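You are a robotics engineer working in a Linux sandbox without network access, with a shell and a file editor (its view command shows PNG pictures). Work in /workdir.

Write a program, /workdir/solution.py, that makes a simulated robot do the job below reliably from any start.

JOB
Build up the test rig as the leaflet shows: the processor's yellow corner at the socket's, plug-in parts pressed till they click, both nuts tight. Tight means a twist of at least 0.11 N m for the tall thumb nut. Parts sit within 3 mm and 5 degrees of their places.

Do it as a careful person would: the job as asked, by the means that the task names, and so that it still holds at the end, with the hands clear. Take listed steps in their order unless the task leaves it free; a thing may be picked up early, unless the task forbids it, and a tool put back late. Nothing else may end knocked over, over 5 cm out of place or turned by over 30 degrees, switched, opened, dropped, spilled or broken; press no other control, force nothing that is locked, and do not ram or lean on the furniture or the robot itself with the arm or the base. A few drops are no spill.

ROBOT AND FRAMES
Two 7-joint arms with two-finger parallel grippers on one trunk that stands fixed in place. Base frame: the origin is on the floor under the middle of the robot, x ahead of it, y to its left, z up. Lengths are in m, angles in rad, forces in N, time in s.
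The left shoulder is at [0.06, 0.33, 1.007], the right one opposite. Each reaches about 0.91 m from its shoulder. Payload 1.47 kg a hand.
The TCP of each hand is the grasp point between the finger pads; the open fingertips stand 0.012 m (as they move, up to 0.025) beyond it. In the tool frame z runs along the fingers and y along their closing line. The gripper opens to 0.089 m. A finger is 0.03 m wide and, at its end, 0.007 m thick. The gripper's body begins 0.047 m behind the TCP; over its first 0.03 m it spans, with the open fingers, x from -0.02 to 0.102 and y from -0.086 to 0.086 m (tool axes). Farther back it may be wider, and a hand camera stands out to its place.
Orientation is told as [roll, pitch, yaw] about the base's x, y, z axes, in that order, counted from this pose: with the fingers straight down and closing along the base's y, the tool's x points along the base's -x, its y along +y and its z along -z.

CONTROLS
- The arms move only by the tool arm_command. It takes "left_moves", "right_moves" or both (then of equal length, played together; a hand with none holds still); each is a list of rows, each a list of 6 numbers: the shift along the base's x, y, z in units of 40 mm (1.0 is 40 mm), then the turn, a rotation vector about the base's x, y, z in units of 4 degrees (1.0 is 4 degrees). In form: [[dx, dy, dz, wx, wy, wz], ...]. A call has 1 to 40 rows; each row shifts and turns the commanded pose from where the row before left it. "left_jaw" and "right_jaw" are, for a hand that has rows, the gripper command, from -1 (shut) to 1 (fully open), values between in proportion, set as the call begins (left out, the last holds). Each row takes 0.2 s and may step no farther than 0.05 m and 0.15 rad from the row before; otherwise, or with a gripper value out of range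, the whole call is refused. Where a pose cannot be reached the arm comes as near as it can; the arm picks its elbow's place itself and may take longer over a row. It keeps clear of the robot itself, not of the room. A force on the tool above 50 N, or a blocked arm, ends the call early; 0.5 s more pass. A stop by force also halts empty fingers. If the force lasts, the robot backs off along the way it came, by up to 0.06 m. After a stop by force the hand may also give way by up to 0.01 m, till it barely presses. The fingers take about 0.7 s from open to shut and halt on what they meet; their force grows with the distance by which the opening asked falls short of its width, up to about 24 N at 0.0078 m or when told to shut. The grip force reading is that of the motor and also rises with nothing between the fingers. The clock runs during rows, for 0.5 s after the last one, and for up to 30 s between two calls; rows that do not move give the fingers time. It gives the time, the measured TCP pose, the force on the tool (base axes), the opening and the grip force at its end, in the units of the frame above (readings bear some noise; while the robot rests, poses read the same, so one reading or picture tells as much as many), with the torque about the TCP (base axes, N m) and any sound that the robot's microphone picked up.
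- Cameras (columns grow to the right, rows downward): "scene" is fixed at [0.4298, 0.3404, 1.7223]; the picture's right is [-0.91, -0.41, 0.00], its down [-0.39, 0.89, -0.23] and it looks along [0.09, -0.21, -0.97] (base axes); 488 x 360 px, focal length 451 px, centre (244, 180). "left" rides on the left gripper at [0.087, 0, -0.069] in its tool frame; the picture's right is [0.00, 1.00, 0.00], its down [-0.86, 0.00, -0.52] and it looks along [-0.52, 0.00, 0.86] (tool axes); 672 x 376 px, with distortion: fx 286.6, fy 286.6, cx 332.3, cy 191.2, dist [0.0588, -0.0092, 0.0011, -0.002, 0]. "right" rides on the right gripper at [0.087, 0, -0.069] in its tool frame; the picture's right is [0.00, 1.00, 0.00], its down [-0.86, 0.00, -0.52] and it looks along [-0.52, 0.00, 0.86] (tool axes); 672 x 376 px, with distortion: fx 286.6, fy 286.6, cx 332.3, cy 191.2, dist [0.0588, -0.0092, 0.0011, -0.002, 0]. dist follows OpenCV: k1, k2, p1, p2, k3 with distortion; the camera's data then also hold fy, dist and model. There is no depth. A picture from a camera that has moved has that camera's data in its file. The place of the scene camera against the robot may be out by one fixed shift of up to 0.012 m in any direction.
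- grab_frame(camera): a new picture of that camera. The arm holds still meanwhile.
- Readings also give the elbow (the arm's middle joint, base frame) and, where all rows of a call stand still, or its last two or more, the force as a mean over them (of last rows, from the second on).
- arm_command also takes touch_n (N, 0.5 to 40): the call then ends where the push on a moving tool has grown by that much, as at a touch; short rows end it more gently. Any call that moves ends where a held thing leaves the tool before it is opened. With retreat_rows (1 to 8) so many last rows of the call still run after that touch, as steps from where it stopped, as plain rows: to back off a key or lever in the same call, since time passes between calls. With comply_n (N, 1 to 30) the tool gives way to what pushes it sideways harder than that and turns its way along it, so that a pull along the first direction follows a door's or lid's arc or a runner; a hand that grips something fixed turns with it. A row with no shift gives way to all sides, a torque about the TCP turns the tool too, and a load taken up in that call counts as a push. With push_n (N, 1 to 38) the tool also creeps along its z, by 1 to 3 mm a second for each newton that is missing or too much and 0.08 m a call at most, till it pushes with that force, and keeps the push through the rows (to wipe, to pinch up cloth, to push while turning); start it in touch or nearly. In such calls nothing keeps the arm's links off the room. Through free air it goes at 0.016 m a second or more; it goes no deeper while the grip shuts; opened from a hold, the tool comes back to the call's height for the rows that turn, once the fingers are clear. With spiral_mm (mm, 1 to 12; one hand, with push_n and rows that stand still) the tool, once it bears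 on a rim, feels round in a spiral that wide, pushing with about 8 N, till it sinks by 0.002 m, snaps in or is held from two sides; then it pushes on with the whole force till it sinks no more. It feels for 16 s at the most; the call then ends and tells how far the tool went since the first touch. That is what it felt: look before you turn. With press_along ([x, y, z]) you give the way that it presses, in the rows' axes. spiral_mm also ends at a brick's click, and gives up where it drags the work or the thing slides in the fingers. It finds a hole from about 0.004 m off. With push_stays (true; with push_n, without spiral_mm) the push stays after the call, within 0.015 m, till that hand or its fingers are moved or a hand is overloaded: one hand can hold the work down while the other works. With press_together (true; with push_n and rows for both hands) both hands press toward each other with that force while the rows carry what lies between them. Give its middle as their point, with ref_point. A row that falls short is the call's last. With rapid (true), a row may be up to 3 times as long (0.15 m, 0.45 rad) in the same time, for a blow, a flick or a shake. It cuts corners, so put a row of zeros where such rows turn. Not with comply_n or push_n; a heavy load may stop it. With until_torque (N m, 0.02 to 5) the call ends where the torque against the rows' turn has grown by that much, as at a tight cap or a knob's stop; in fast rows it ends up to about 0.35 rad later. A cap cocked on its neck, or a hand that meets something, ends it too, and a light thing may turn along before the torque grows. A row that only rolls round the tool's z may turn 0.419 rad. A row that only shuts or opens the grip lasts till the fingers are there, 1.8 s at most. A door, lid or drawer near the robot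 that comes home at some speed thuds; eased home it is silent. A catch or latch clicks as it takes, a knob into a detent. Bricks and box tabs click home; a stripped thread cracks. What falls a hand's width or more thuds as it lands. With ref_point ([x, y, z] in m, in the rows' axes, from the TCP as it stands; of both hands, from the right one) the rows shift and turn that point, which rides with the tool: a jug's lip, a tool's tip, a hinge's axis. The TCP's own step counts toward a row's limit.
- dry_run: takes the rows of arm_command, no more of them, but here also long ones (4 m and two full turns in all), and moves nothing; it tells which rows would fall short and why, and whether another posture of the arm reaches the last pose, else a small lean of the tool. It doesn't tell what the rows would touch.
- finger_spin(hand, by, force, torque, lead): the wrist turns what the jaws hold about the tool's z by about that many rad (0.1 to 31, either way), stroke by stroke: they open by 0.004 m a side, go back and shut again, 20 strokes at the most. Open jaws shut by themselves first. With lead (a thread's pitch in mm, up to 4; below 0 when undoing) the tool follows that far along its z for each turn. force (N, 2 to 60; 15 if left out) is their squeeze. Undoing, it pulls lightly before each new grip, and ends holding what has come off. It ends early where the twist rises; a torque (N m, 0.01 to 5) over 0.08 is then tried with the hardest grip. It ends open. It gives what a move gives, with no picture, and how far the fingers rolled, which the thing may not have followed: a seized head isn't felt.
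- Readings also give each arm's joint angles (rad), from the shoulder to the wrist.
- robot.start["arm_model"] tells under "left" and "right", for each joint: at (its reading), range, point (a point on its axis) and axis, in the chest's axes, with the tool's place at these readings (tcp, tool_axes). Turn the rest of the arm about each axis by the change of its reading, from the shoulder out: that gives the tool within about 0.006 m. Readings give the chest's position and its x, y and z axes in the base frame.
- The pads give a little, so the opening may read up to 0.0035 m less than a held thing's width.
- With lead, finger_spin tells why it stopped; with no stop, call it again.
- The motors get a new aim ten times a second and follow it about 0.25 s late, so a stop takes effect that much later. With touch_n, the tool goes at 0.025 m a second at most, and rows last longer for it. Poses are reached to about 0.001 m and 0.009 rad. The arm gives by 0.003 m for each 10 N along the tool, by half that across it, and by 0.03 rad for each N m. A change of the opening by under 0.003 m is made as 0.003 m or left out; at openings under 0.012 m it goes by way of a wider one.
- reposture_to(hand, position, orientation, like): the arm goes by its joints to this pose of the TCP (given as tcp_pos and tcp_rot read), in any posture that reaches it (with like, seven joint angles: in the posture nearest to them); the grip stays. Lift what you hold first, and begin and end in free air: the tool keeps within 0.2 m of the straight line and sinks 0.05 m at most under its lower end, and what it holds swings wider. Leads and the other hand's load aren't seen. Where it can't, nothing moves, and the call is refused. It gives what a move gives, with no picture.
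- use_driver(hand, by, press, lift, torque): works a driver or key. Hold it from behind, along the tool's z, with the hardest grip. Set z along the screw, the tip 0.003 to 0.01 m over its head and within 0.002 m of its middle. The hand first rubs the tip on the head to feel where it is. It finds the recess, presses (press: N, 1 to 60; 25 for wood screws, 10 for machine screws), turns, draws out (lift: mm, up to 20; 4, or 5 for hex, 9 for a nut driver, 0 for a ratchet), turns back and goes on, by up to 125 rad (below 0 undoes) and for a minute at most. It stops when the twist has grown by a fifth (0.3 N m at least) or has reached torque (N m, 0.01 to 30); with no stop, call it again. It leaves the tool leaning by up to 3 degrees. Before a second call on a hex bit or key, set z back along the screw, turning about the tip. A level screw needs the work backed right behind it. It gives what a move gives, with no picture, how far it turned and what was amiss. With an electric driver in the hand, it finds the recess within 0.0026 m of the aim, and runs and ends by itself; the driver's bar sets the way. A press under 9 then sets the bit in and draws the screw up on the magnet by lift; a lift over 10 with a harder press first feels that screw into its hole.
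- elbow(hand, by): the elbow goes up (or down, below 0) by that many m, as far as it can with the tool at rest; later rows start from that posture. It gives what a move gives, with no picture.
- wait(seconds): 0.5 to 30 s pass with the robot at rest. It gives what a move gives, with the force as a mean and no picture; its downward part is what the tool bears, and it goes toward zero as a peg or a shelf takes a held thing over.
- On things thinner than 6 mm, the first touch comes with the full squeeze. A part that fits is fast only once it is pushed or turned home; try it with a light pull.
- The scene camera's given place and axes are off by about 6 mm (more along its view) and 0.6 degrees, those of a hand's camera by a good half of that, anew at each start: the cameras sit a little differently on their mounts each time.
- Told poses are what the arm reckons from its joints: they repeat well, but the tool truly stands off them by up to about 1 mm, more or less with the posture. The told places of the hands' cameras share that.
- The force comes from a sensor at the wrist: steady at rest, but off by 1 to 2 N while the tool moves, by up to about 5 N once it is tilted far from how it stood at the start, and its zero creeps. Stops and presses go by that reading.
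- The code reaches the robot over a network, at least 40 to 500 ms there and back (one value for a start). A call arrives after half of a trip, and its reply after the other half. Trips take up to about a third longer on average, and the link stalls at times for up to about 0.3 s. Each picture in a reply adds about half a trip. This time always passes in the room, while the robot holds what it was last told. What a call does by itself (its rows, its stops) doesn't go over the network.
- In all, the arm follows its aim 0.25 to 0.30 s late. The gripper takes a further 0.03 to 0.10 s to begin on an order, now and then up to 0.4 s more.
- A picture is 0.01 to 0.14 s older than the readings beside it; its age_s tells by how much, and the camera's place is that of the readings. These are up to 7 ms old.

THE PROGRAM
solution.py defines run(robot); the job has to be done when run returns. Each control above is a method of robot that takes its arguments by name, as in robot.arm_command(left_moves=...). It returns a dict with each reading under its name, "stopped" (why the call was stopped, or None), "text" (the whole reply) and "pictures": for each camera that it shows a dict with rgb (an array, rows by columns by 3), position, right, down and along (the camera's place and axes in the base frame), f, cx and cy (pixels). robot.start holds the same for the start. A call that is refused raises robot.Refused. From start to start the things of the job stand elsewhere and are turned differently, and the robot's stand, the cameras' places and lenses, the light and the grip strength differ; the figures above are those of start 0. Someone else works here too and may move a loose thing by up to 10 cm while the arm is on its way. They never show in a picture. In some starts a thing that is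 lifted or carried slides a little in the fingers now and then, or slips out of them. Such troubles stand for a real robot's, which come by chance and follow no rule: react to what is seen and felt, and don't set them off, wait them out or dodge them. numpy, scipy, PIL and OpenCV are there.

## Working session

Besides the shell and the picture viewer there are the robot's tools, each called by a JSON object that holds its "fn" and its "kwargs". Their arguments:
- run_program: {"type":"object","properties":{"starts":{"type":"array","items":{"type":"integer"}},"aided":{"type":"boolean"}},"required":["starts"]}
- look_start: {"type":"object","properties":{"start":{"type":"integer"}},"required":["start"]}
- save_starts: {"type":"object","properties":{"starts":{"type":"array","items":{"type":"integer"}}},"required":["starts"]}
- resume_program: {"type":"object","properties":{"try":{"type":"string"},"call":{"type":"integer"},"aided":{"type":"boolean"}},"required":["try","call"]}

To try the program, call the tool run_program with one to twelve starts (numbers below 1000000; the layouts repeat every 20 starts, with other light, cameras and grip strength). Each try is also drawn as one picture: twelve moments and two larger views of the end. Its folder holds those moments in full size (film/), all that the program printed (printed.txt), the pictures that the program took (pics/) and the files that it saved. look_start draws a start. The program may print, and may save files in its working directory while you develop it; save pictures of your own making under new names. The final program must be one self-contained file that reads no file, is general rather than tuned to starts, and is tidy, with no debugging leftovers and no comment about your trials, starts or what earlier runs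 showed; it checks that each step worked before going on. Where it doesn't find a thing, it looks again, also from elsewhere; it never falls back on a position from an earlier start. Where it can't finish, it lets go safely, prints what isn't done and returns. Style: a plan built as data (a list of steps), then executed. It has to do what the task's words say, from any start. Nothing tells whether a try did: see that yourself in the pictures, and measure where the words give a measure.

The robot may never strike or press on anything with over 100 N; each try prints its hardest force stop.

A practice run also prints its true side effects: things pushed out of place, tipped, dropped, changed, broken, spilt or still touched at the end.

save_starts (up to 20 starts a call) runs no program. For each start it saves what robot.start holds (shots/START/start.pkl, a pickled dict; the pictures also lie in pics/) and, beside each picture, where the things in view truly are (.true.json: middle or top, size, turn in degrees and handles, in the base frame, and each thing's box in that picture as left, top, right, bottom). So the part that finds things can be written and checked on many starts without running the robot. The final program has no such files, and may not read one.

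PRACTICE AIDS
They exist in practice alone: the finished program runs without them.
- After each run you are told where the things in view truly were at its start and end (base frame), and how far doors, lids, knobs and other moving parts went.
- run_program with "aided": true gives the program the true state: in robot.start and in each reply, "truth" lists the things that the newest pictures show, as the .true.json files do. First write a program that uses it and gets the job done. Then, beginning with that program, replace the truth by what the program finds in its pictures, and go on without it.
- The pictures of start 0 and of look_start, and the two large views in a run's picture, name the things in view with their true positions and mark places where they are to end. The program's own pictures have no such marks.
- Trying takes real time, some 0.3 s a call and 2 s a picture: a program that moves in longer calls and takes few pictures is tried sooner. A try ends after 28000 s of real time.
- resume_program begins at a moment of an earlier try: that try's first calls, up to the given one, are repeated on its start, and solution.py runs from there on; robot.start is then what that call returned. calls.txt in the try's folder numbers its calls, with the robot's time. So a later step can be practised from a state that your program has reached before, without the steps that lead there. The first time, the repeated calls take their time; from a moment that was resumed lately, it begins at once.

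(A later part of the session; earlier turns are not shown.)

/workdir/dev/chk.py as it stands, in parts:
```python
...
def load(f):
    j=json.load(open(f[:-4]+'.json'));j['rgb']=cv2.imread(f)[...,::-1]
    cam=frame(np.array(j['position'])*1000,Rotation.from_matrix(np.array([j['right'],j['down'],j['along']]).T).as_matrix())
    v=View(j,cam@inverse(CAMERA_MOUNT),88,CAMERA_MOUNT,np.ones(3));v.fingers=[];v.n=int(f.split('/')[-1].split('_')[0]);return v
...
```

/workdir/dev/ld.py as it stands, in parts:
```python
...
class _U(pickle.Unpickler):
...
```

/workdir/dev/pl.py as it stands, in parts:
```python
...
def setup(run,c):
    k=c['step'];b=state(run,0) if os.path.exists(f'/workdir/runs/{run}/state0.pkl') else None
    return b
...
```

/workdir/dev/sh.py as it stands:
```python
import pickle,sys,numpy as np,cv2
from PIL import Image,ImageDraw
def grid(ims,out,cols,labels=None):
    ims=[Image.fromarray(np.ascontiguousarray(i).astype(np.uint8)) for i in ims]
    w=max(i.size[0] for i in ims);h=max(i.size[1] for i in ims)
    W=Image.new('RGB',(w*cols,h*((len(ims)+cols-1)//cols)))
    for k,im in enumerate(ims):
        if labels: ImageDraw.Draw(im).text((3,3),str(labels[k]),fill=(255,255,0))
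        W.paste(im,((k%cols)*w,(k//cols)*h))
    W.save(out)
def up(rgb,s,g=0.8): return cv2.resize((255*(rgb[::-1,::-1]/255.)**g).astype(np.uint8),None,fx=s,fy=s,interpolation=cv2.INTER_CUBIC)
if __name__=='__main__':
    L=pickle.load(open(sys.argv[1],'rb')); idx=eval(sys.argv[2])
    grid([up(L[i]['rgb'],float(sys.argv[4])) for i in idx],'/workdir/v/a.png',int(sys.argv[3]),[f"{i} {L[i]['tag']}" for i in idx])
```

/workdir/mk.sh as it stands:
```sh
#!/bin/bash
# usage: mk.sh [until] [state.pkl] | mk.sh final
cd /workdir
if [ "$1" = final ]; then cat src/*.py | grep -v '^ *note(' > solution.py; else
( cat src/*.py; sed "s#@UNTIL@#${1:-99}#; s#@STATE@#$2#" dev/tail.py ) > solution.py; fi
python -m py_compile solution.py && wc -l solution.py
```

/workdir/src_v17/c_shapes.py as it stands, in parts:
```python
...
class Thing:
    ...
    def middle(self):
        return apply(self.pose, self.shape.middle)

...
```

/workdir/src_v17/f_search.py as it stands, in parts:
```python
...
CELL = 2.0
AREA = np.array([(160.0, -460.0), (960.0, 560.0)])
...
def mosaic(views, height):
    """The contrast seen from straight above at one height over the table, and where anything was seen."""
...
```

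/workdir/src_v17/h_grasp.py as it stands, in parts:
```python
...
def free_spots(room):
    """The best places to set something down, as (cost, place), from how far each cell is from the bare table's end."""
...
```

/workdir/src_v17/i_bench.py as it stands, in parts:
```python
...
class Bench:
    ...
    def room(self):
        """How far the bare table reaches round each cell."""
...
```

View /workdir/v/o.png

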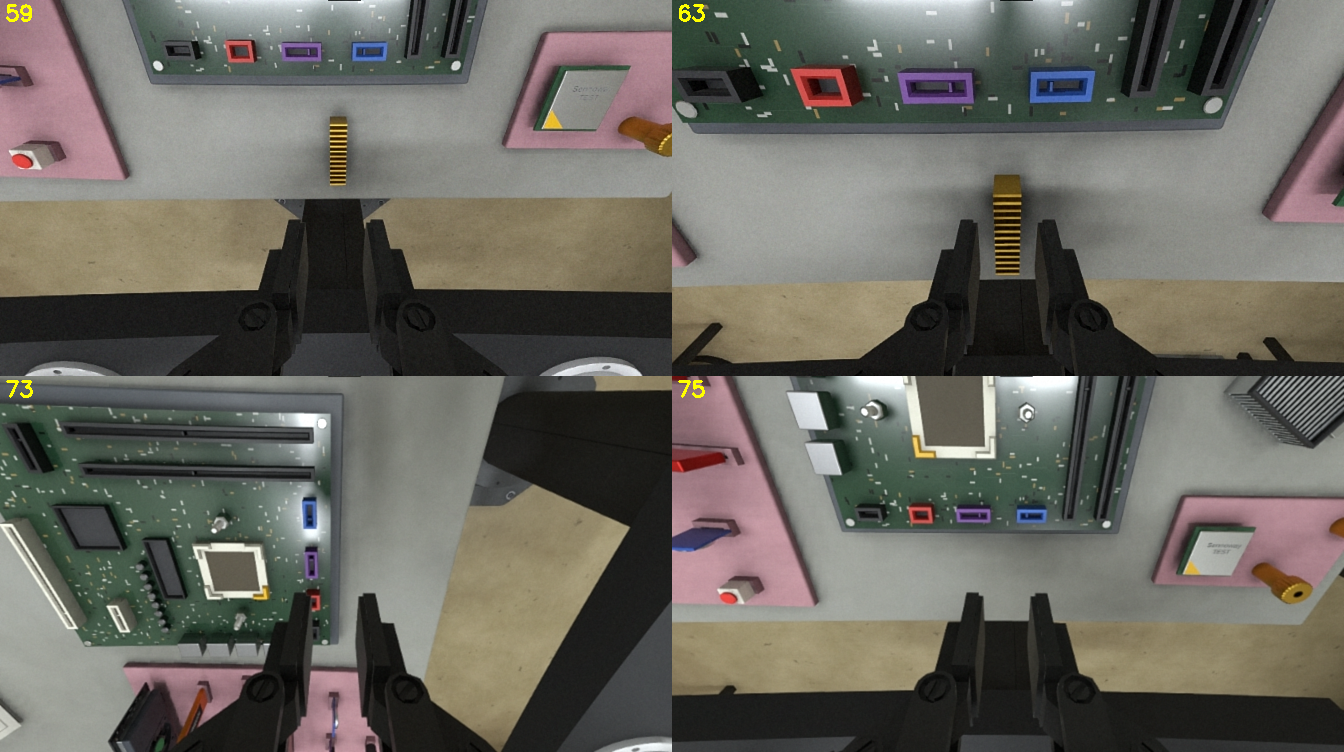

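```bash
cd /workdir; cat dev/chk.py; python dev/chk.py 039 70:549,-35,-89 71:381,-30,-93 72:565,15,-90 73:515,115,-90 74:563,-41,-94 76:616,70,-88 77:633,16,-91 78:449,70,-91 79:495,68,-91; ls runs/*/state0.pkl | sed 's#runs/##; s#/state0.pkl##' | tail -40 | tr '\n' ' '
```

```text
import os;os.environ['OMP_NUM_THREADS']='1';os.environ['OPENBLAS_NUM_THREADS']='1'
exec(open('/workdir/dev/ld.py').read())
import json,multiprocessing as mp
cv2.setNumThreads(1)
# chk.py RUN start:x,y,yaw ...   shows the socket in the last picture in which the processor is seen there, and the near row at the end
def load(f):
    j=json.load(open(f[:-4]+'.json'));j['rgb']=cv2.imread(f)[...,::-1]
    cam=frame(np.array(j['position'])*1000,Rotation.from_matrix(np.array([j['right'],j['down'],j['along']]).T).as_matrix())
    v=View(j,cam@inverse(CAMERA_MOUNT),88,CAMERA_MOUNT,np.ones(3));v.fingers=[];v.n=int(f.split('/')[-1].split('_')[0]);return v
def job(a):
    s,r=a.split(':');x,y,yaw=map(float,r.split(','));R=at(x,y,740,yaw+90)
    fs=sorted([f for f in glob.glob(f'/workdir/runs/{sys.argv[1]}_start{s}/pics/*.png') if 'scene' not in f],key=lambda p:int(p.split('/')[-1].split('_')[0]))
    best=None;row=None
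    for f in fs:
        v=load(f);c=apply(R,(-36,12,25));d=length(v.pose[:3,3]-c)
        if d<260 and v.inside(v.project(c),40):
            rig=Thing('rig',RIG,R);seen=fit([rig],[v],[],(6,6,3,1,1,2),R,(12,5,2));seen.move([rig])
            P=Thing('p',PROCESSOR,rig.pose@PLAN[2].seat);q=fit([P],[v],[rig],(1,1,1,2,2,2))
            if q.quality>0.85 and q.count>60: best=(v,P.middle,q)
        c=apply(R,(-96,55,35));d=length(v.pose[:3,3]-c);p=v.project(c)
        if d<300 and v.inside(p,50) and (p[1]<190 or abs(p[0]-332)>150): row=(v,c)
    out=[crop(best[0],best[1],38,220) if best else np.zeros((220,220,3),np.uint8),crop(row[0],row[1],45,220)]
    cv2.putText(out[0],s,(3,212),0,0.6,(255,255,0),2)
    return out,(s,best and (round(best[2].quality,2),np.r_[best[2].change[:3],best[2].change[3:]/DEG].round(1)))
with mp.Pool(2) as P: o=P.map(job,sys.argv[2:],1)
for _,t in o: print(t)
show([i for I,_ in o for i in I],6)
('70', (0.96, array([-0. ,  0.3,  0.2,  0.5, -1.1, -0.4])))
('71', (0.94, array([ 0. , -0.1,  0.4,  0.2, -1.1,  0.1])))
('72', (0.98, array([ 0. , -0. ,  0.2, -0.7, -0.2,  0.6])))
('73', (0.95, array([ 0.4,  0.2,  0.1,  0.4, -1. , -0.8])))
('74', (0.97, array([ 0.1,  0. ,  0.2, -0.1, -0.7,  0.4])))
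('76', (0.96, array([ 0.1, -0.3, -0.1, -0.3,  0.5, -0.3])))
('77', (0.98, array([ 0.1, -0.2,  0.4, -0.7,  0. ,  0.1])))
('78', (0.99, array([ 0.1, -0. ,  0.5,  0.2, -0.5, -0.2])))
('79', (0.98, array([-0.2, -0.3,  0.4, -0.6, -0. ,  0.4])))
014_start20 014_start21 014_start22 014_start23 015_start4 015_start6 017_start24 017_start25 017_start26 017_start27 017_start28 017_start29 017_start30 017_start31 017_start32 017_start33 017_start34 017_start35 022_start36 022_start37 022_start38 022_start39 022_start40 022_start41 022_start42 022_start43 022_start44 022_start45 022_start46 022_start51 026_start26 026_start30 027_start28 031_start37 031_start41 031_start44 031_start54 035_start12 035_start30 035_start41 
```

View /workdir/v/o.png

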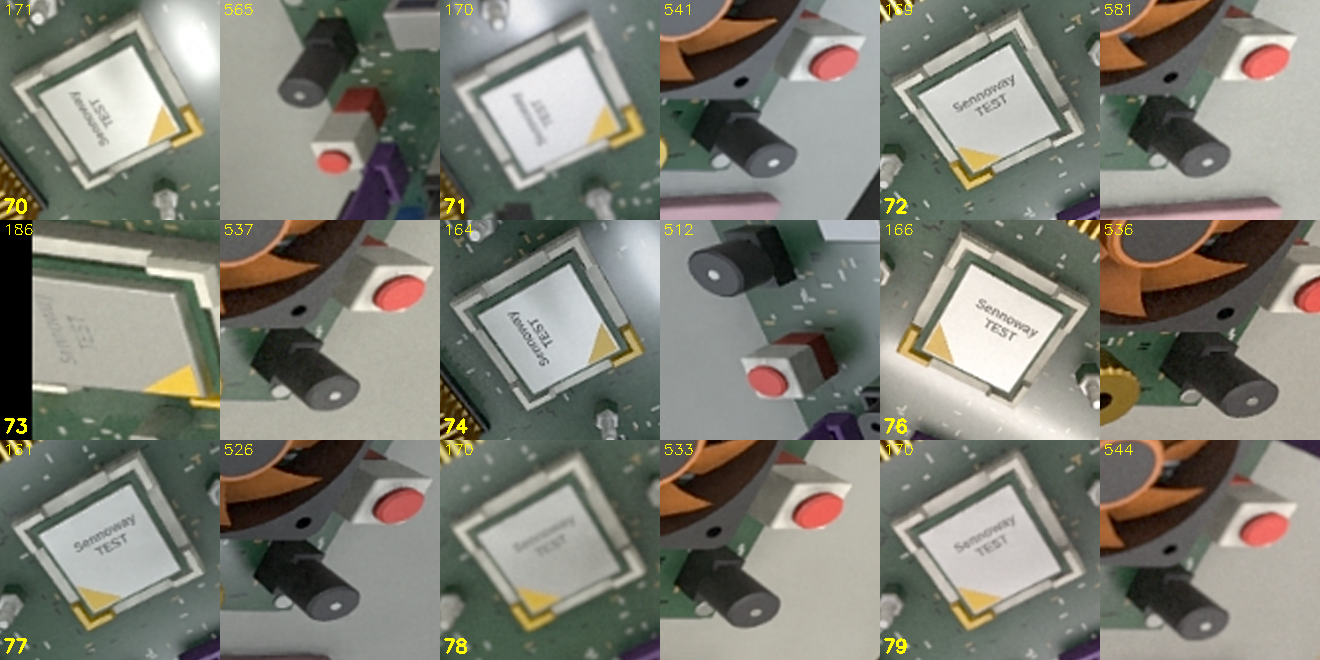

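```bash
cd /workdir; cat dev/ld.py; ./mk.sh >/dev/null; cat > /tmp/t1.py <<'E'
exec(open('/workdir/dev/ld.py').read())
ims=[]
for f in sorted(glob.glob('/workdir/runs/017*/state0.pkl')+glob.glob('/workdir/runs/022*/state0.pkl'))[:20]:
    b,_=_U(open(f,'rb')).load()
    for v in b.overviews: v.image=v.image.astype(np.float32)
    seen,cov=mosaic(b.overviews,0); room=b.room()
    im=np.clip(128+seen*(250,300,300),0,255).astype(np.uint8).copy(); im[room>32]//=2
    for c,s in free_spots(room): cv2.circle(im,tuple(np.int32((s-AREA[0])/CELL)[::-1].tolist()),4,(255,255,255),-1)
    c=np.int32((b.rig.middle[:2]-(210,295)-AREA[0])/CELL)
    cv2.line(im,(0,int(c[0])),(510,int(c[0])),(255,0,0)); cv2.line(im,(int(c[1]),0),(int(c[1]),400),(255,0,0))
    ims.append(cv2.resize(im[::-1,::-1],None,fx=.6,fy=.6,interpolation=cv2.INTER_AREA))
cv2.imwrite('/workdir/v/o.png',np.vstack([np.hstack(ims[i:i+5]) for i in range(0,20,5)]))
E
python /tmp/t1.py
```

```text
import glob,pickle,sys
for f in sorted(glob.glob('/workdir/src/[a-z]_*.py')): exec(compile(open(f).read(),f,'exec'))
from sh import grid,up
np.set_printoptions(suppress=True,precision=2,linewidth=170)
def data5():
    L=pickle.load(open('/workdir/runs/005_start11/log.pkl','rb'));V=[]
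    M={h:pickle.load(open(f'/workdir/dev/mount_{h}.pkl','rb')) for h in('left','right')};k={'left':0,'right':0}
    for p in L:
        h=p['hand'];d=M[h][0]
        if p['tag']=='rig': d=M[h][1][k[h]];k[h]+=1
        v=View(p,p['tool'],p['opening'],CAMERA_MOUNT@twist(np.r_[d[:3],d[3:]/1000]),np.array([1.06,1.02,1.005] if h=='left' else [1.04,1.037,1.05]));v.tag=p['tag'];v.tool=p['tool'];v.opening=p['opening'];v.hand=h;v.fingers=fingers(p["tool"],p["opening"]);V.append(v)
    return V
def ortho(V,T,xs,ys,z,s,gridmm=10):
    X,Y=np.meshgrid(np.arange(xs[1],xs[0],-s),np.arange(ys[1],ys[0],-s),indexing='ij')
    P=apply(T,np.stack([X,Y,np.full_like(X,z)],-1));st=[]
    for v in V:
        px=v.project(P);im=cv2.remap(v.image,px.astype(np.float32),None,cv2.INTER_CUBIC);im[~v.inside(px)]=np.nan
        im[(px[...,1]>235)&(np.abs(np.abs(px[...,0]-332)-130)<50)]=np.nan;st.append(im)
    import warnings;warnings.simplefilter('ignore')
    im=np.nan_to_num(np.nanmedian(st,0));im=np.ascontiguousarray((255*np.clip(im/255,0,1)**0.65).astype(np.uint8))
    for x in range(int(np.ceil(xs[0]/gridmm))*gridmm,int(xs[1])+1,gridmm):
        r=int(round((xs[1]-x)/s));cv2.putText(im,str(x),(0,r-2),0,0.4,(255,255,0),1)
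        for y in range(int(np.ceil(ys[0]/gridmm))*gridmm,int(ys[1])+1,gridmm):
            c=int(round((ys[1]-y)/s));cv2.circle(im,(c,r),1,(255,0,255),-1);cv2.putText(im,str(y),(c-10,10),0,0.4,(255,255,0),1)
    return im
def crops(V,c,r,n=6,size=330,g=0.65):
    out=[]
    for k,v in enumerate(V):
        p=v.project(np.array(c,float));d=length(v.pose[:3,3]-c);q=r/d*v.focal*1.15
        if not v.inside(p,q*0.4) or (p[1]>245 and abs(abs(p[0]-332)-140)<55): continue
        M=np.array([[-size/2/q,0,size/2+p[0]*size/2/q],[0,-size/2/q,size/2+p[1]*size/2/q]])
        im=cv2.warpAffine((255*(v.image/255)**g).astype(np.uint8),M,(size,size),flags=cv2.INTER_CUBIC)
        cv2.putText(im,str(k),(3,14),0,0.5,(255,255,0),1);out.append((d,im))
    out.sort(key=lambda t:t[0]);out=[o[1] for o in out[:n]]
    return out+[np.zeros((size,size,3))]*(n-len(out))
def world5():
    TP=at(379.5,183.3,740,2.31);TT=at(275,-206.8,740)
    L=[('rig',RIG,at(380.5,-30.3,740,-3.22)),('holder',HOLDER,TP),('tray',TRAY,TT),('long',LONG_SINK,at(409.46,-288.7,746,5.5)@turned(y=90)),('square',SQUARE_SINK,at(538.14,-195.5,740,-4.6)),
    ('cpu',PROCESSOR,TT@at(0,0,18)),('cooler',COOLER,at(359.6,-214.1,740,1.33)),('nut',NUT,at(254.7,-257.6,748)),('nut2',NUT,at(293,-293.7,748)),('fan',FAN,at(475.4,-222.2,740,11.45)),
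    ('m1',MEMORY,TP@at(-20,0,8)),('m2',MEMORY,TP@at(22,0,8)),('beeper',BEEPER,TP@at(-120,43,8)),('start',STARTER,TP@at(-120,-37,8)),('display',DISPLAY,TP@at(-70.2,43,8)@turned(y=-1.5)),('clock',CLOCK,TP@at(-70.2,-37,8)@turned(y=-1)),
    ('gfx',GRAPHICS,TP@at(120,6,8)@turned(y=-1.8)),('net',NETWORK,TP@at(68.2,38,8)@turned(y=-2)),('flash',FLASH,TP@at(68.2,-47,8)@turned(y=-1.7))]
    return [Thing(*l) for l in L]
def fits(run): return pickle.load(open(f'/workdir/runs/{run}/fits.pkl','rb'))
def fview(run,v):
    (p,a),pose=v;p=dict(p,rgb=cv2.imread(f"/workdir/runs/{run}/p{p['n']}.png")[...,::-1]);w=View(p,*a);w.pose=pose;w.n=p['n'];return w
def fthings(L): return [Thing(n,globals()[s],p) for n,s,p in L]
def crop(v,c,r,size=400,things=(),others=(),g=0.7,col=(0,255,255)):
    p=v.project(np.array(c,float));d=length(v.pose[:3,3]-c);q=r/d*v.focal;k=size/2/q
    M=np.array([[k,0,size/2-p[0]*k],[0,k,size/2-p[1]*k]])
    im=cv2.warpAffine((255*np.clip(v.image/255,0,1)**g).astype(np.uint8),M,(size,size),flags=cv2.INTER_CUBIC)
    for t in things:
        e=Edges(v,t,[o for o in (*things,*others) if o is not t],2)
        if len(e.points):
            for x in e.pixels@M[:,:2].T+M[:,2]: cv2.circle(im,tuple(int(round(a)) for a in x),1,col,-1)
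    cv2.putText(im,str(getattr(v,'n','')),(3,14),0,0.5,(255,255,0),1);return im
def show(ims,cols,name='/workdir/v/o.png'):
    ims=list(ims)+[np.zeros_like(ims[0])]*(-len(ims)%cols)
    cv2.imwrite(name,np.vstack([np.hstack(ims[i:i+cols]) for i in range(0,len(ims),cols)])[...,::-1])
def fshow(run,ks,r=40,size=330,both=True):
    F=fits(run);out=[]
    for k in ks:
        f=F[k];v=fview(run,f['views'][0]);T=moved(fthings(f['things']),f['motion'])
        if both: out.append(crop(v,T[0].middle,r,size))
        out.append(crop(v,T[0].middle,r,size,T,fthings(f['others'])))
    return out
class _U(pickle.Unpickler):
    def persistent_load(s,k): return globals().get(k)
def state(run,k):
    b=_U(open(f'/workdir/runs/{run}/state{k}.pkl','rb')).load()[0]
    for v in b.overviews: v.image=v.image.astype(np.float32)
    b.arms[0].other,b.arms[1].other=b.arms[::-1];b.stores={t.name:t for t in b.things[1:3]}
    for a in b.arms: a.kinematics.other_shoulder=a.kinematics.shoulder[:2]*(1,-1)+(20,70*a.outward)
    return b
def spotmap(b):
    seen,cov=mosaic(b.overviews,0);sh=sharpened(seen)
    im=np.clip(128+seen*200,0,255).astype(np.uint8);im2=np.clip(128+sh*600,0,255).astype(np.uint8)
    for c,p in free_spots(b.room()): cv2.circle(im,tuple(int(a) for a in ((p-AREA[0])/CELL)[::-1]),16,(255,0,0),1)
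    return np.ascontiguousarray(im[::-1,::-1]),np.ascontiguousarray(im2[::-1,::-1])
def cases(run): return pickle.load(open(f'/workdir/runs/{run}/cases.pkl','rb'))
def truth_of(c):
    st=PLAN[c['step']];name=dict(processor='test processor',cooler='processor cooler').get(st.name,st.name.replace('first ','').replace('second ',''))
    m=[t for t in c.get('truth',[]) if name in t['name']]
    if len(m)>1:
        k=[t for t in fthings(c['things']) if t.shape is st.shape]
        if k: m=[max(m,key=lambda t:length(np.array(t['centre'])*1000-k[0].middle))]
    p=apply(c['last'],st.shape.middle)
    return min(m,key=lambda t:length(np.array(t['centre'])[:2]*1000-p[:2])) if m else None
def allcases(pat='011'):
    import os
    for d in sorted(glob.glob(f'/workdir/runs/{pat}*/cases.pkl')):
        run=d.split('/')[-2]
        for c in cases(run):
            if 'views' in c: yield run,cTraceback (most recent call last):
  File "/tmp/t1.py", line 1, in <module>
    exec(open('/workdir/dev/ld.py').read())
    ~~~~^^^^^^^^^^^^^^^^^^^^^^^^^^^^^^^^^^^
  File "<string>", line 3, in <module>
ModuleNotFoundError: No module named 'sh'
```

View /workdir/v/o.png

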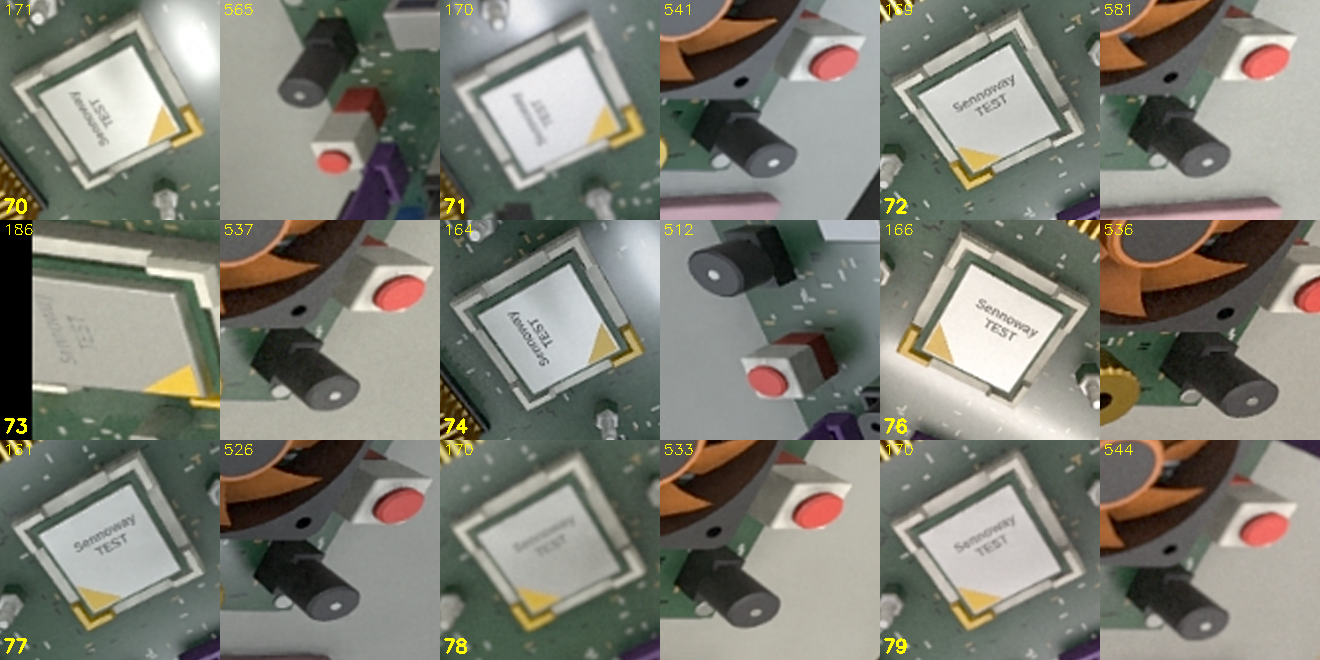

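```bash
cd /workdir; sed -i "s/b,_=_U(open(f,'rb')).load()/b=state(f.split('\/')[-2],0)/" /tmp/t1.py; cp /tmp/t1.py dev/t1.py; python dev/t1.py
```

```text
(no output)
```

View /workdir/v/o.png

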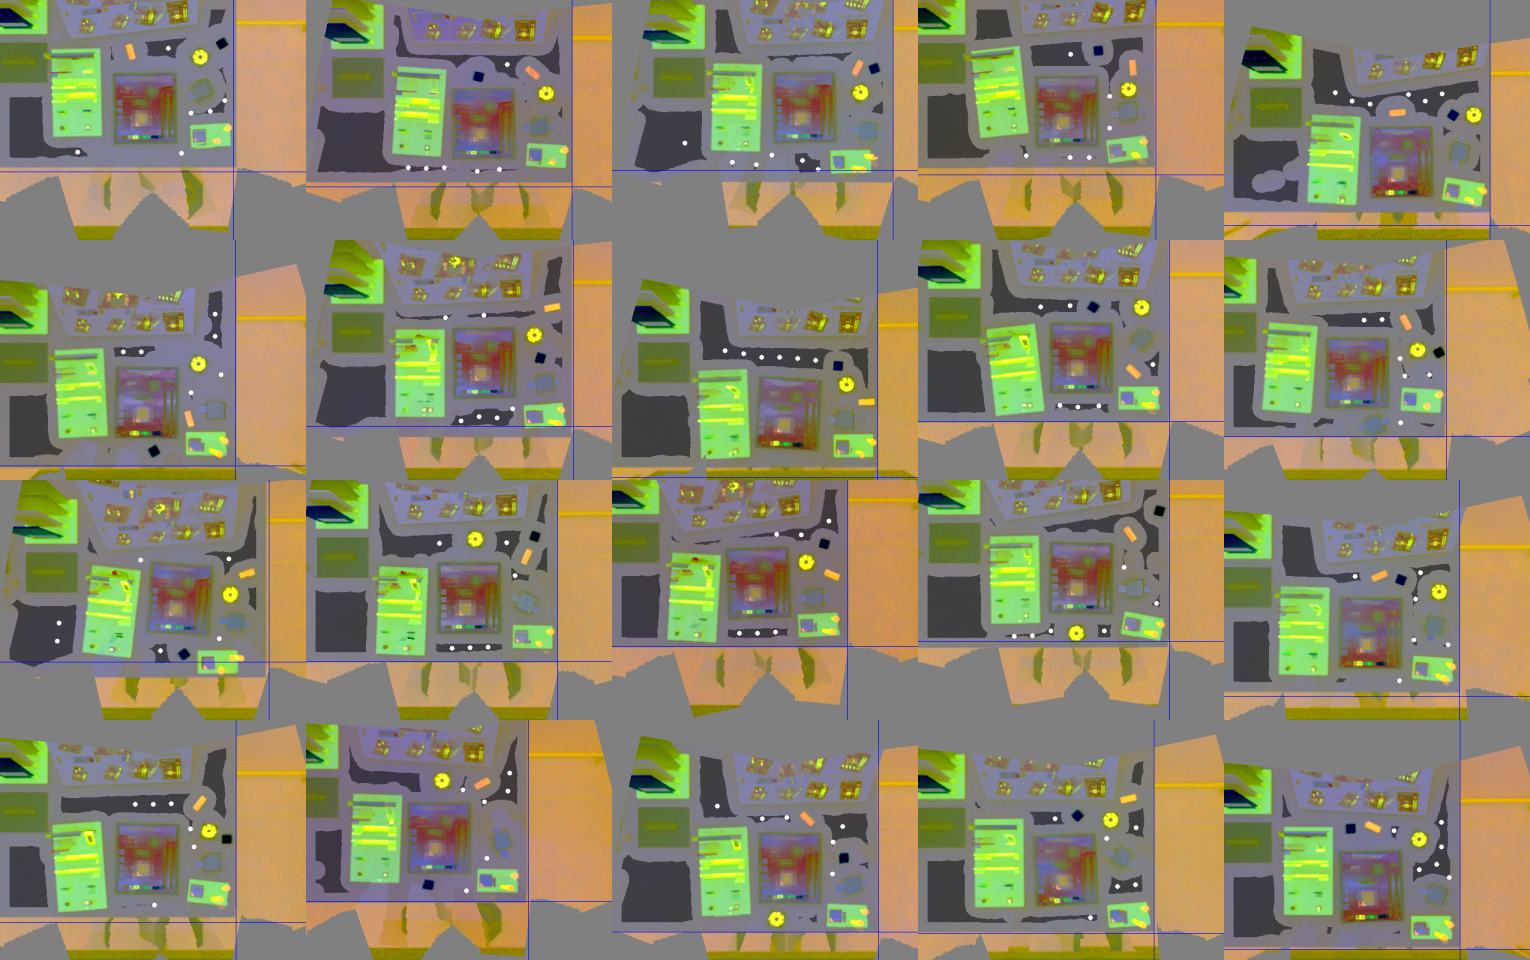

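```bash
cd /workdir; ls; diff -rq src src_v17; cp /tmp/final_v17.py solution.py; wc -l solution.py src/*; cat mk.sh
```

```text
__pycache__
dev
mk.sh
mkdrop.sh
mkfault.sh
pics
runs
s2.sh
shots
sm.sh
solution.py
src
src_v10
src_v11pre
src_v12
src_v13
src_v14
src_v15
src_v16
src_v17
src_v8
start0
tab.py
tr.sh
v
  2334 solution.py
   122 src/a_geom.py
   222 src/b_arm.py
    95 src/c_shapes.py
   127 src/d_models.py
   191 src/e_vision.py
    89 src/f_search.py
   235 src/f_stray.py
    78 src/g_plan.py
   213 src/h_grasp.py
   219 src/h_pinch.py
   267 src/i_bench.py
   487 src/j_work.py
  4679 total
#!/bin/bash
# usage: mk.sh [until] [state.pkl] | mk.sh final
cd /workdir
if [ "$1" = final ]; then cat src/*.py | grep -v '^ *note(' > solution.py; else
( cat src/*.py; sed "s#@UNTIL@#${1:-99}#; s#@STATE@#$2#" dev/tail.py ) > solution.py; fi
python -m py_compile solution.py && wc -l solution.py
```

```bash
cd /workdir; cat src/h_grasp.py
```

```text
# ---------------------------------------------------------------- grasps and routes

CARRY_Z = TABLE_Z + 110  # nothing on the table is as high as this
LEANS = (-25.5, 50.5)
HAND_BODY = Shape([box((-20, 102), (-86, 86), (-77, -47), FINGER_GREY),
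                   box((-45, 110), (-70, 70), (-260, -77), FINGER_GREY)], 20)


def distance(points, thing, limit):
    """About how far the nearest of some points is from a thing, if that is under the limit."""
    shape, points = thing.shape, apply(inverse(thing.pose), points)
    points = points[((points > shape.low - limit) & (points < shape.high + limit)).all(1)]
    if not len(points):
        return limit
    return min(limit, *[(points @ prism.normals.T - prism.offsets).max(1).min() for prism in shape.prisms])


def clearance(tool, opening, obstacles, limit=6.0):
    """How far the hand is from the obstacles, up to the limit; its body has to keep clear of the table, too."""
    pieces = [*fingers(tool, opening), Thing("hand", HAND_BODY, tool)]
    vertices = np.vstack([piece.vertices for piece in pieces])
    points = np.vstack([apply(thing.pose, thing.shape.points) for thing in obstacles])
    points = points[points[:, 2] > vertices[:, 2].min() - limit]
    return min(*[distance(points, piece, limit) for piece in pieces], *[distance(vertices, thing, limit) for thing in obstacles],
               pieces[-1].vertices[:, 2].min() - TABLE_Z - 3)


def roomiest_opening(tool, width, spares, obstacles):
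    """The opening round a held width that leaves the fingers most room on both sides, and that room."""
    closed = clearance(tool, width, obstacles)
    return max((min(closed, spare, clearance(tool, width + 2 * spare, obstacles)), width + 2 * spare)
               for spare in spares)[::-1]


def support(shape, pose):
    """The plane just over the table on which a shape lies, in its own frame, as (normal, level)."""
    return pose[2, :3], (shape.vertices @ pose[2, :3]).min() + 1.2


def best_grip(hold, tip, planes):
    """Slides fingers that point as `tip` does till they cover the hold well and stay over the planes.

    Returns the tool's pose in the part's frame and the area that a pad covers.
    """
    outline = apply(tip, FINGER.prisms[0].corners * (1, 0, 1))
    across = np.linspace(-hold.half, hold.half, 21)
    face = np.array([(x, 0, z) for x in across for z in np.linspace(hold.floor, hold.top, 21)])
    seen = apply(inverse(tip) @ hold.frame, face)
    sides, depths = (grid.ravel() for grid in np.meshgrid(np.arange(-20, 20.5), np.arange(-15, 15, 0.25)))
    allowed = depths < seen[:, 2].min() + 30
    for normal, level in planes:
        allowed &= (outline @ normal).min() + sides * (normal @ tip[:3, 0]) + depths * (normal @ tip[:3, 2]) > level - 0.25
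    sides, depths = sides[allowed], depths[allowed]
    if not len(sides):
        return None, 0.0
    covered = (np.abs(seen[:, 0] - sides[:, None]) < 14.5) & (seen[:, 2] < depths[:, None] - 0.8)
    areas = covered.mean(1) * 2 * hold.half * (hold.top - hold.floor)
    off_centre = np.abs(covered @ face[:, 0]) / np.maximum(covered.sum(1), 1)
    best = np.argmax(np.sqrt(areas) - 0.4 * off_centre - 0.03 * np.abs(sides) + 0.02 * depths)
    return tip @ at(sides[best], 0, depths[best] - finger_reach(hold.width)), areas[best]


def carried(tool, things=()):
    """The tool's pose raised till the fingers and what they hold pass over everything."""
    lowest = min(thing.vertices[:, 2].min() for thing in (*fingers(tool, 20), Thing("hand", HAND_BODY, tool), *things))
    return raised(tool, max(0, CARRY_Z - lowest))


def overhead(arm, tool, things=()):
    """The carrying pose over a tool's pose; far out, the fingers point outward to keep it in reach."""
    middle, sideways = at(*tool[:3, 3]), unit(np.cross(tool[:3, 3] - arm.kinematics.shoulder, UP))
    for angle in (0, 5, 10, 15):
        tilt = middle @ frame(axes=rotation(sideways * angle * DEG)) @ inverse(middle)
        pose = carried(tilt @ tool, moved(things, tilt))
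        if arm.reaches(raised(pose, 10)):
            return pose
    return carried(tool, things)


@dataclass
class Route:
    """One way to hold a part and to get it somewhere."""
    cost: float
    grip: np.ndarray  # the tool in the part's frame
    width: float  # between the pads
    opening: float  # to take it
    grounded: bool = False  # the fingertips have to reach down to what the part lies on
    arm: Arm = None
    target: np.ndarray = None  # where the part is let go or handed over
    release: float = None  # the opening to let go of it
    onward: object = None  # the route of the arm that takes the part over


def cost_of(route):
    return route.cost if route else np.inf


def workable(tool, roll=0.3):
    return abs(tool[2, 1]) < roll and tool[2, 2] < 0 and LEANS[0] < lean_of(tool) < LEANS[1]


def slant(tool):
    """What it costs that the fingers do not point straight down."""
    return (np.arccos(np.clip(-tool[2, 2], -1, 1)) / DEG / 20) ** 2


def strain(arm, tool, others=()):
    """How awkward it is for an arm to bring its tool to a pose and to some others."""
    costs = []
    for goal in (tool, *others):
        angles = arm.kinematics.posture(goal)
        if angles is None:
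            return np.inf
        straight_wrist = max(0, 1 - abs(angles[5]) / 0.3)
        costs.append(0.06 / (arm.kinematics.margin(angles) + 0.05) + 4 * straight_wrist)
    return max(costs) + max(0, -tool[1, 3] * arm.outward) / 400


def lifting(arm, part, pose, grip):
    """How awkward it is to hold a part at a pose and to lift it from there."""
    low = strain(arm, pose @ grip)
    return low if low == np.inf else max(low, strain(arm, overhead(arm, pose @ grip, [Thing(part.name, part.shape, pose)])))


def placed(route, part, poses, obstacles, bound=np.inf):
    """The route led on to the best of some (cost, pose of the part), or None if it would cost more than the bound."""
    best = None
    for cost, pose in sorted(poses, key=lambda entry: entry[0]):
        cost += route.cost
        if cost < bound:
            cost += lifting(route.arm, part, pose, route.grip)
        if cost < bound:
            release, spare = roomiest_opening(pose @ route.grip, route.width, (4, 2.5, 1.5), obstacles)
            if spare > 0.5 and cost + 0.5 / spare < bound:
                bound = cost + 0.5 / spare
                best = replace(route, cost=bound, target=pose, release=release)
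    return best


def by_holds(part, step, arms, obstacles, targets):
    """The cheapest route that takes a part by one of its holds, or None.

    `targets(hold, tip)` gives the plane that the fingers have to stay over, and a list of (cost, pose of the part).
    """
    options = []
    for hold in step.holds:
        for flip in (0, 180):
            for angle in range(-180, 180, 5):
                tip = hold.pointing(flip, angle)
                if workable(part.pose @ tip, 0.77):
                    plane, poses = targets(hold, tip)
                    if poses:
                        options.append((slant(part.pose @ tip) + min(cost for cost, _ in poses), poses, hold, tip, plane))
    best, resting = None, [support(part.shape, part.pose)] if part.on is None else []
    for least, poses, hold, tip, plane in sorted(options, key=lambda option: option[0]):
        if least > cost_of(best):
            break
        grip, area = best_grip(hold, tip, [plane, *resting])
        if area < 25:
            continue
        efforts = {arm: lifting(arm, part, part.pose, grip) for arm in arms}
        if min(efforts.values()) == np.inf:
            continue
        opening, room = roomiest_opening(part.pose @ grip, hold.width, (7, 4, 2.5), obstacles)
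        for arm in arms if room > 1.2 else ():
            cost = slant(part.pose @ tip) + 100 / area + 1.5 / room + efforts[arm]
            best = placed(Route(cost, grip, hold.width, opening, arm=arm), part, poses, obstacles, cost_of(best)) or best
    return best


def to_seat(step, rig):
    height = step.lead_in if step.fixing in ("drop", "screw") else 0
    poses = [seat @ at(z=height) for seat in step.seats(rig)]

    def targets(hold, tip):
        allowed = workable(tip, 0.05) and (step.fixing not in ("drop", "screw") or slant(tip) < 0.025)
        return hold and (UP, hold.floor), [(slant(tip), pose) for pose in poses if allowed]

    return targets


def free_spots(room):
    """The best places to set something down, as (cost, place), from how far each cell is from the bare table's end."""
    costs = np.where(room > 32, 40 / (room + 1) + np.linalg.norm(CELLS - (480, 0), axis=2) / 200, np.inf)
    spots = []
    while len(spots) < 6 and costs.min() < np.inf:
        cell = np.unravel_index(costs.argmin(), costs.shape)
        spots.append((costs[cell], CELLS[cell]))
        costs[np.linalg.norm(CELLS - CELLS[cell], axis=2) < 60] = np.inf
    return spots


def to_table(shape, resting, room):
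    """Onto free spots, let go so little tilted that the part falls into the given resting attitude."""
    footprint = apply(resting, shape.points[::5] - shape.middle)
    places = []
    for cost, spot in free_spots(room):
        for yaw in range(0, 360, 45):
            cells = np.clip((apply(at(*spot, 0, yaw), footprint)[:, :2] - AREA[0]) / CELL, 0, np.array(room.shape) - 1).astype(int)
            places.append((cost + 60 * np.mean(room[tuple(cells.T)] < 5), at(*spot, 0, yaw)))

    def targets(_, tip):
        lean = lean_of(resting @ tip)
        tilt = np.clip(np.clip(lean, LEANS[0] + 0.5, LEANS[1] - 0.5) - lean, -20, 20)
        attitude = resting @ frame(axes=rotation(tip[:3, 1] * tilt * DEG))
        if not workable(attitude @ tip):
            return None, []
        centred = on_table(shape, shifted(attitude, -apply(attitude, shape.middle)))
        return support(shape, attitude), [(cost + abs(tilt) / 10 + slant(attitude @ tip), place @ centred) for cost, place in places]

    return targets
```

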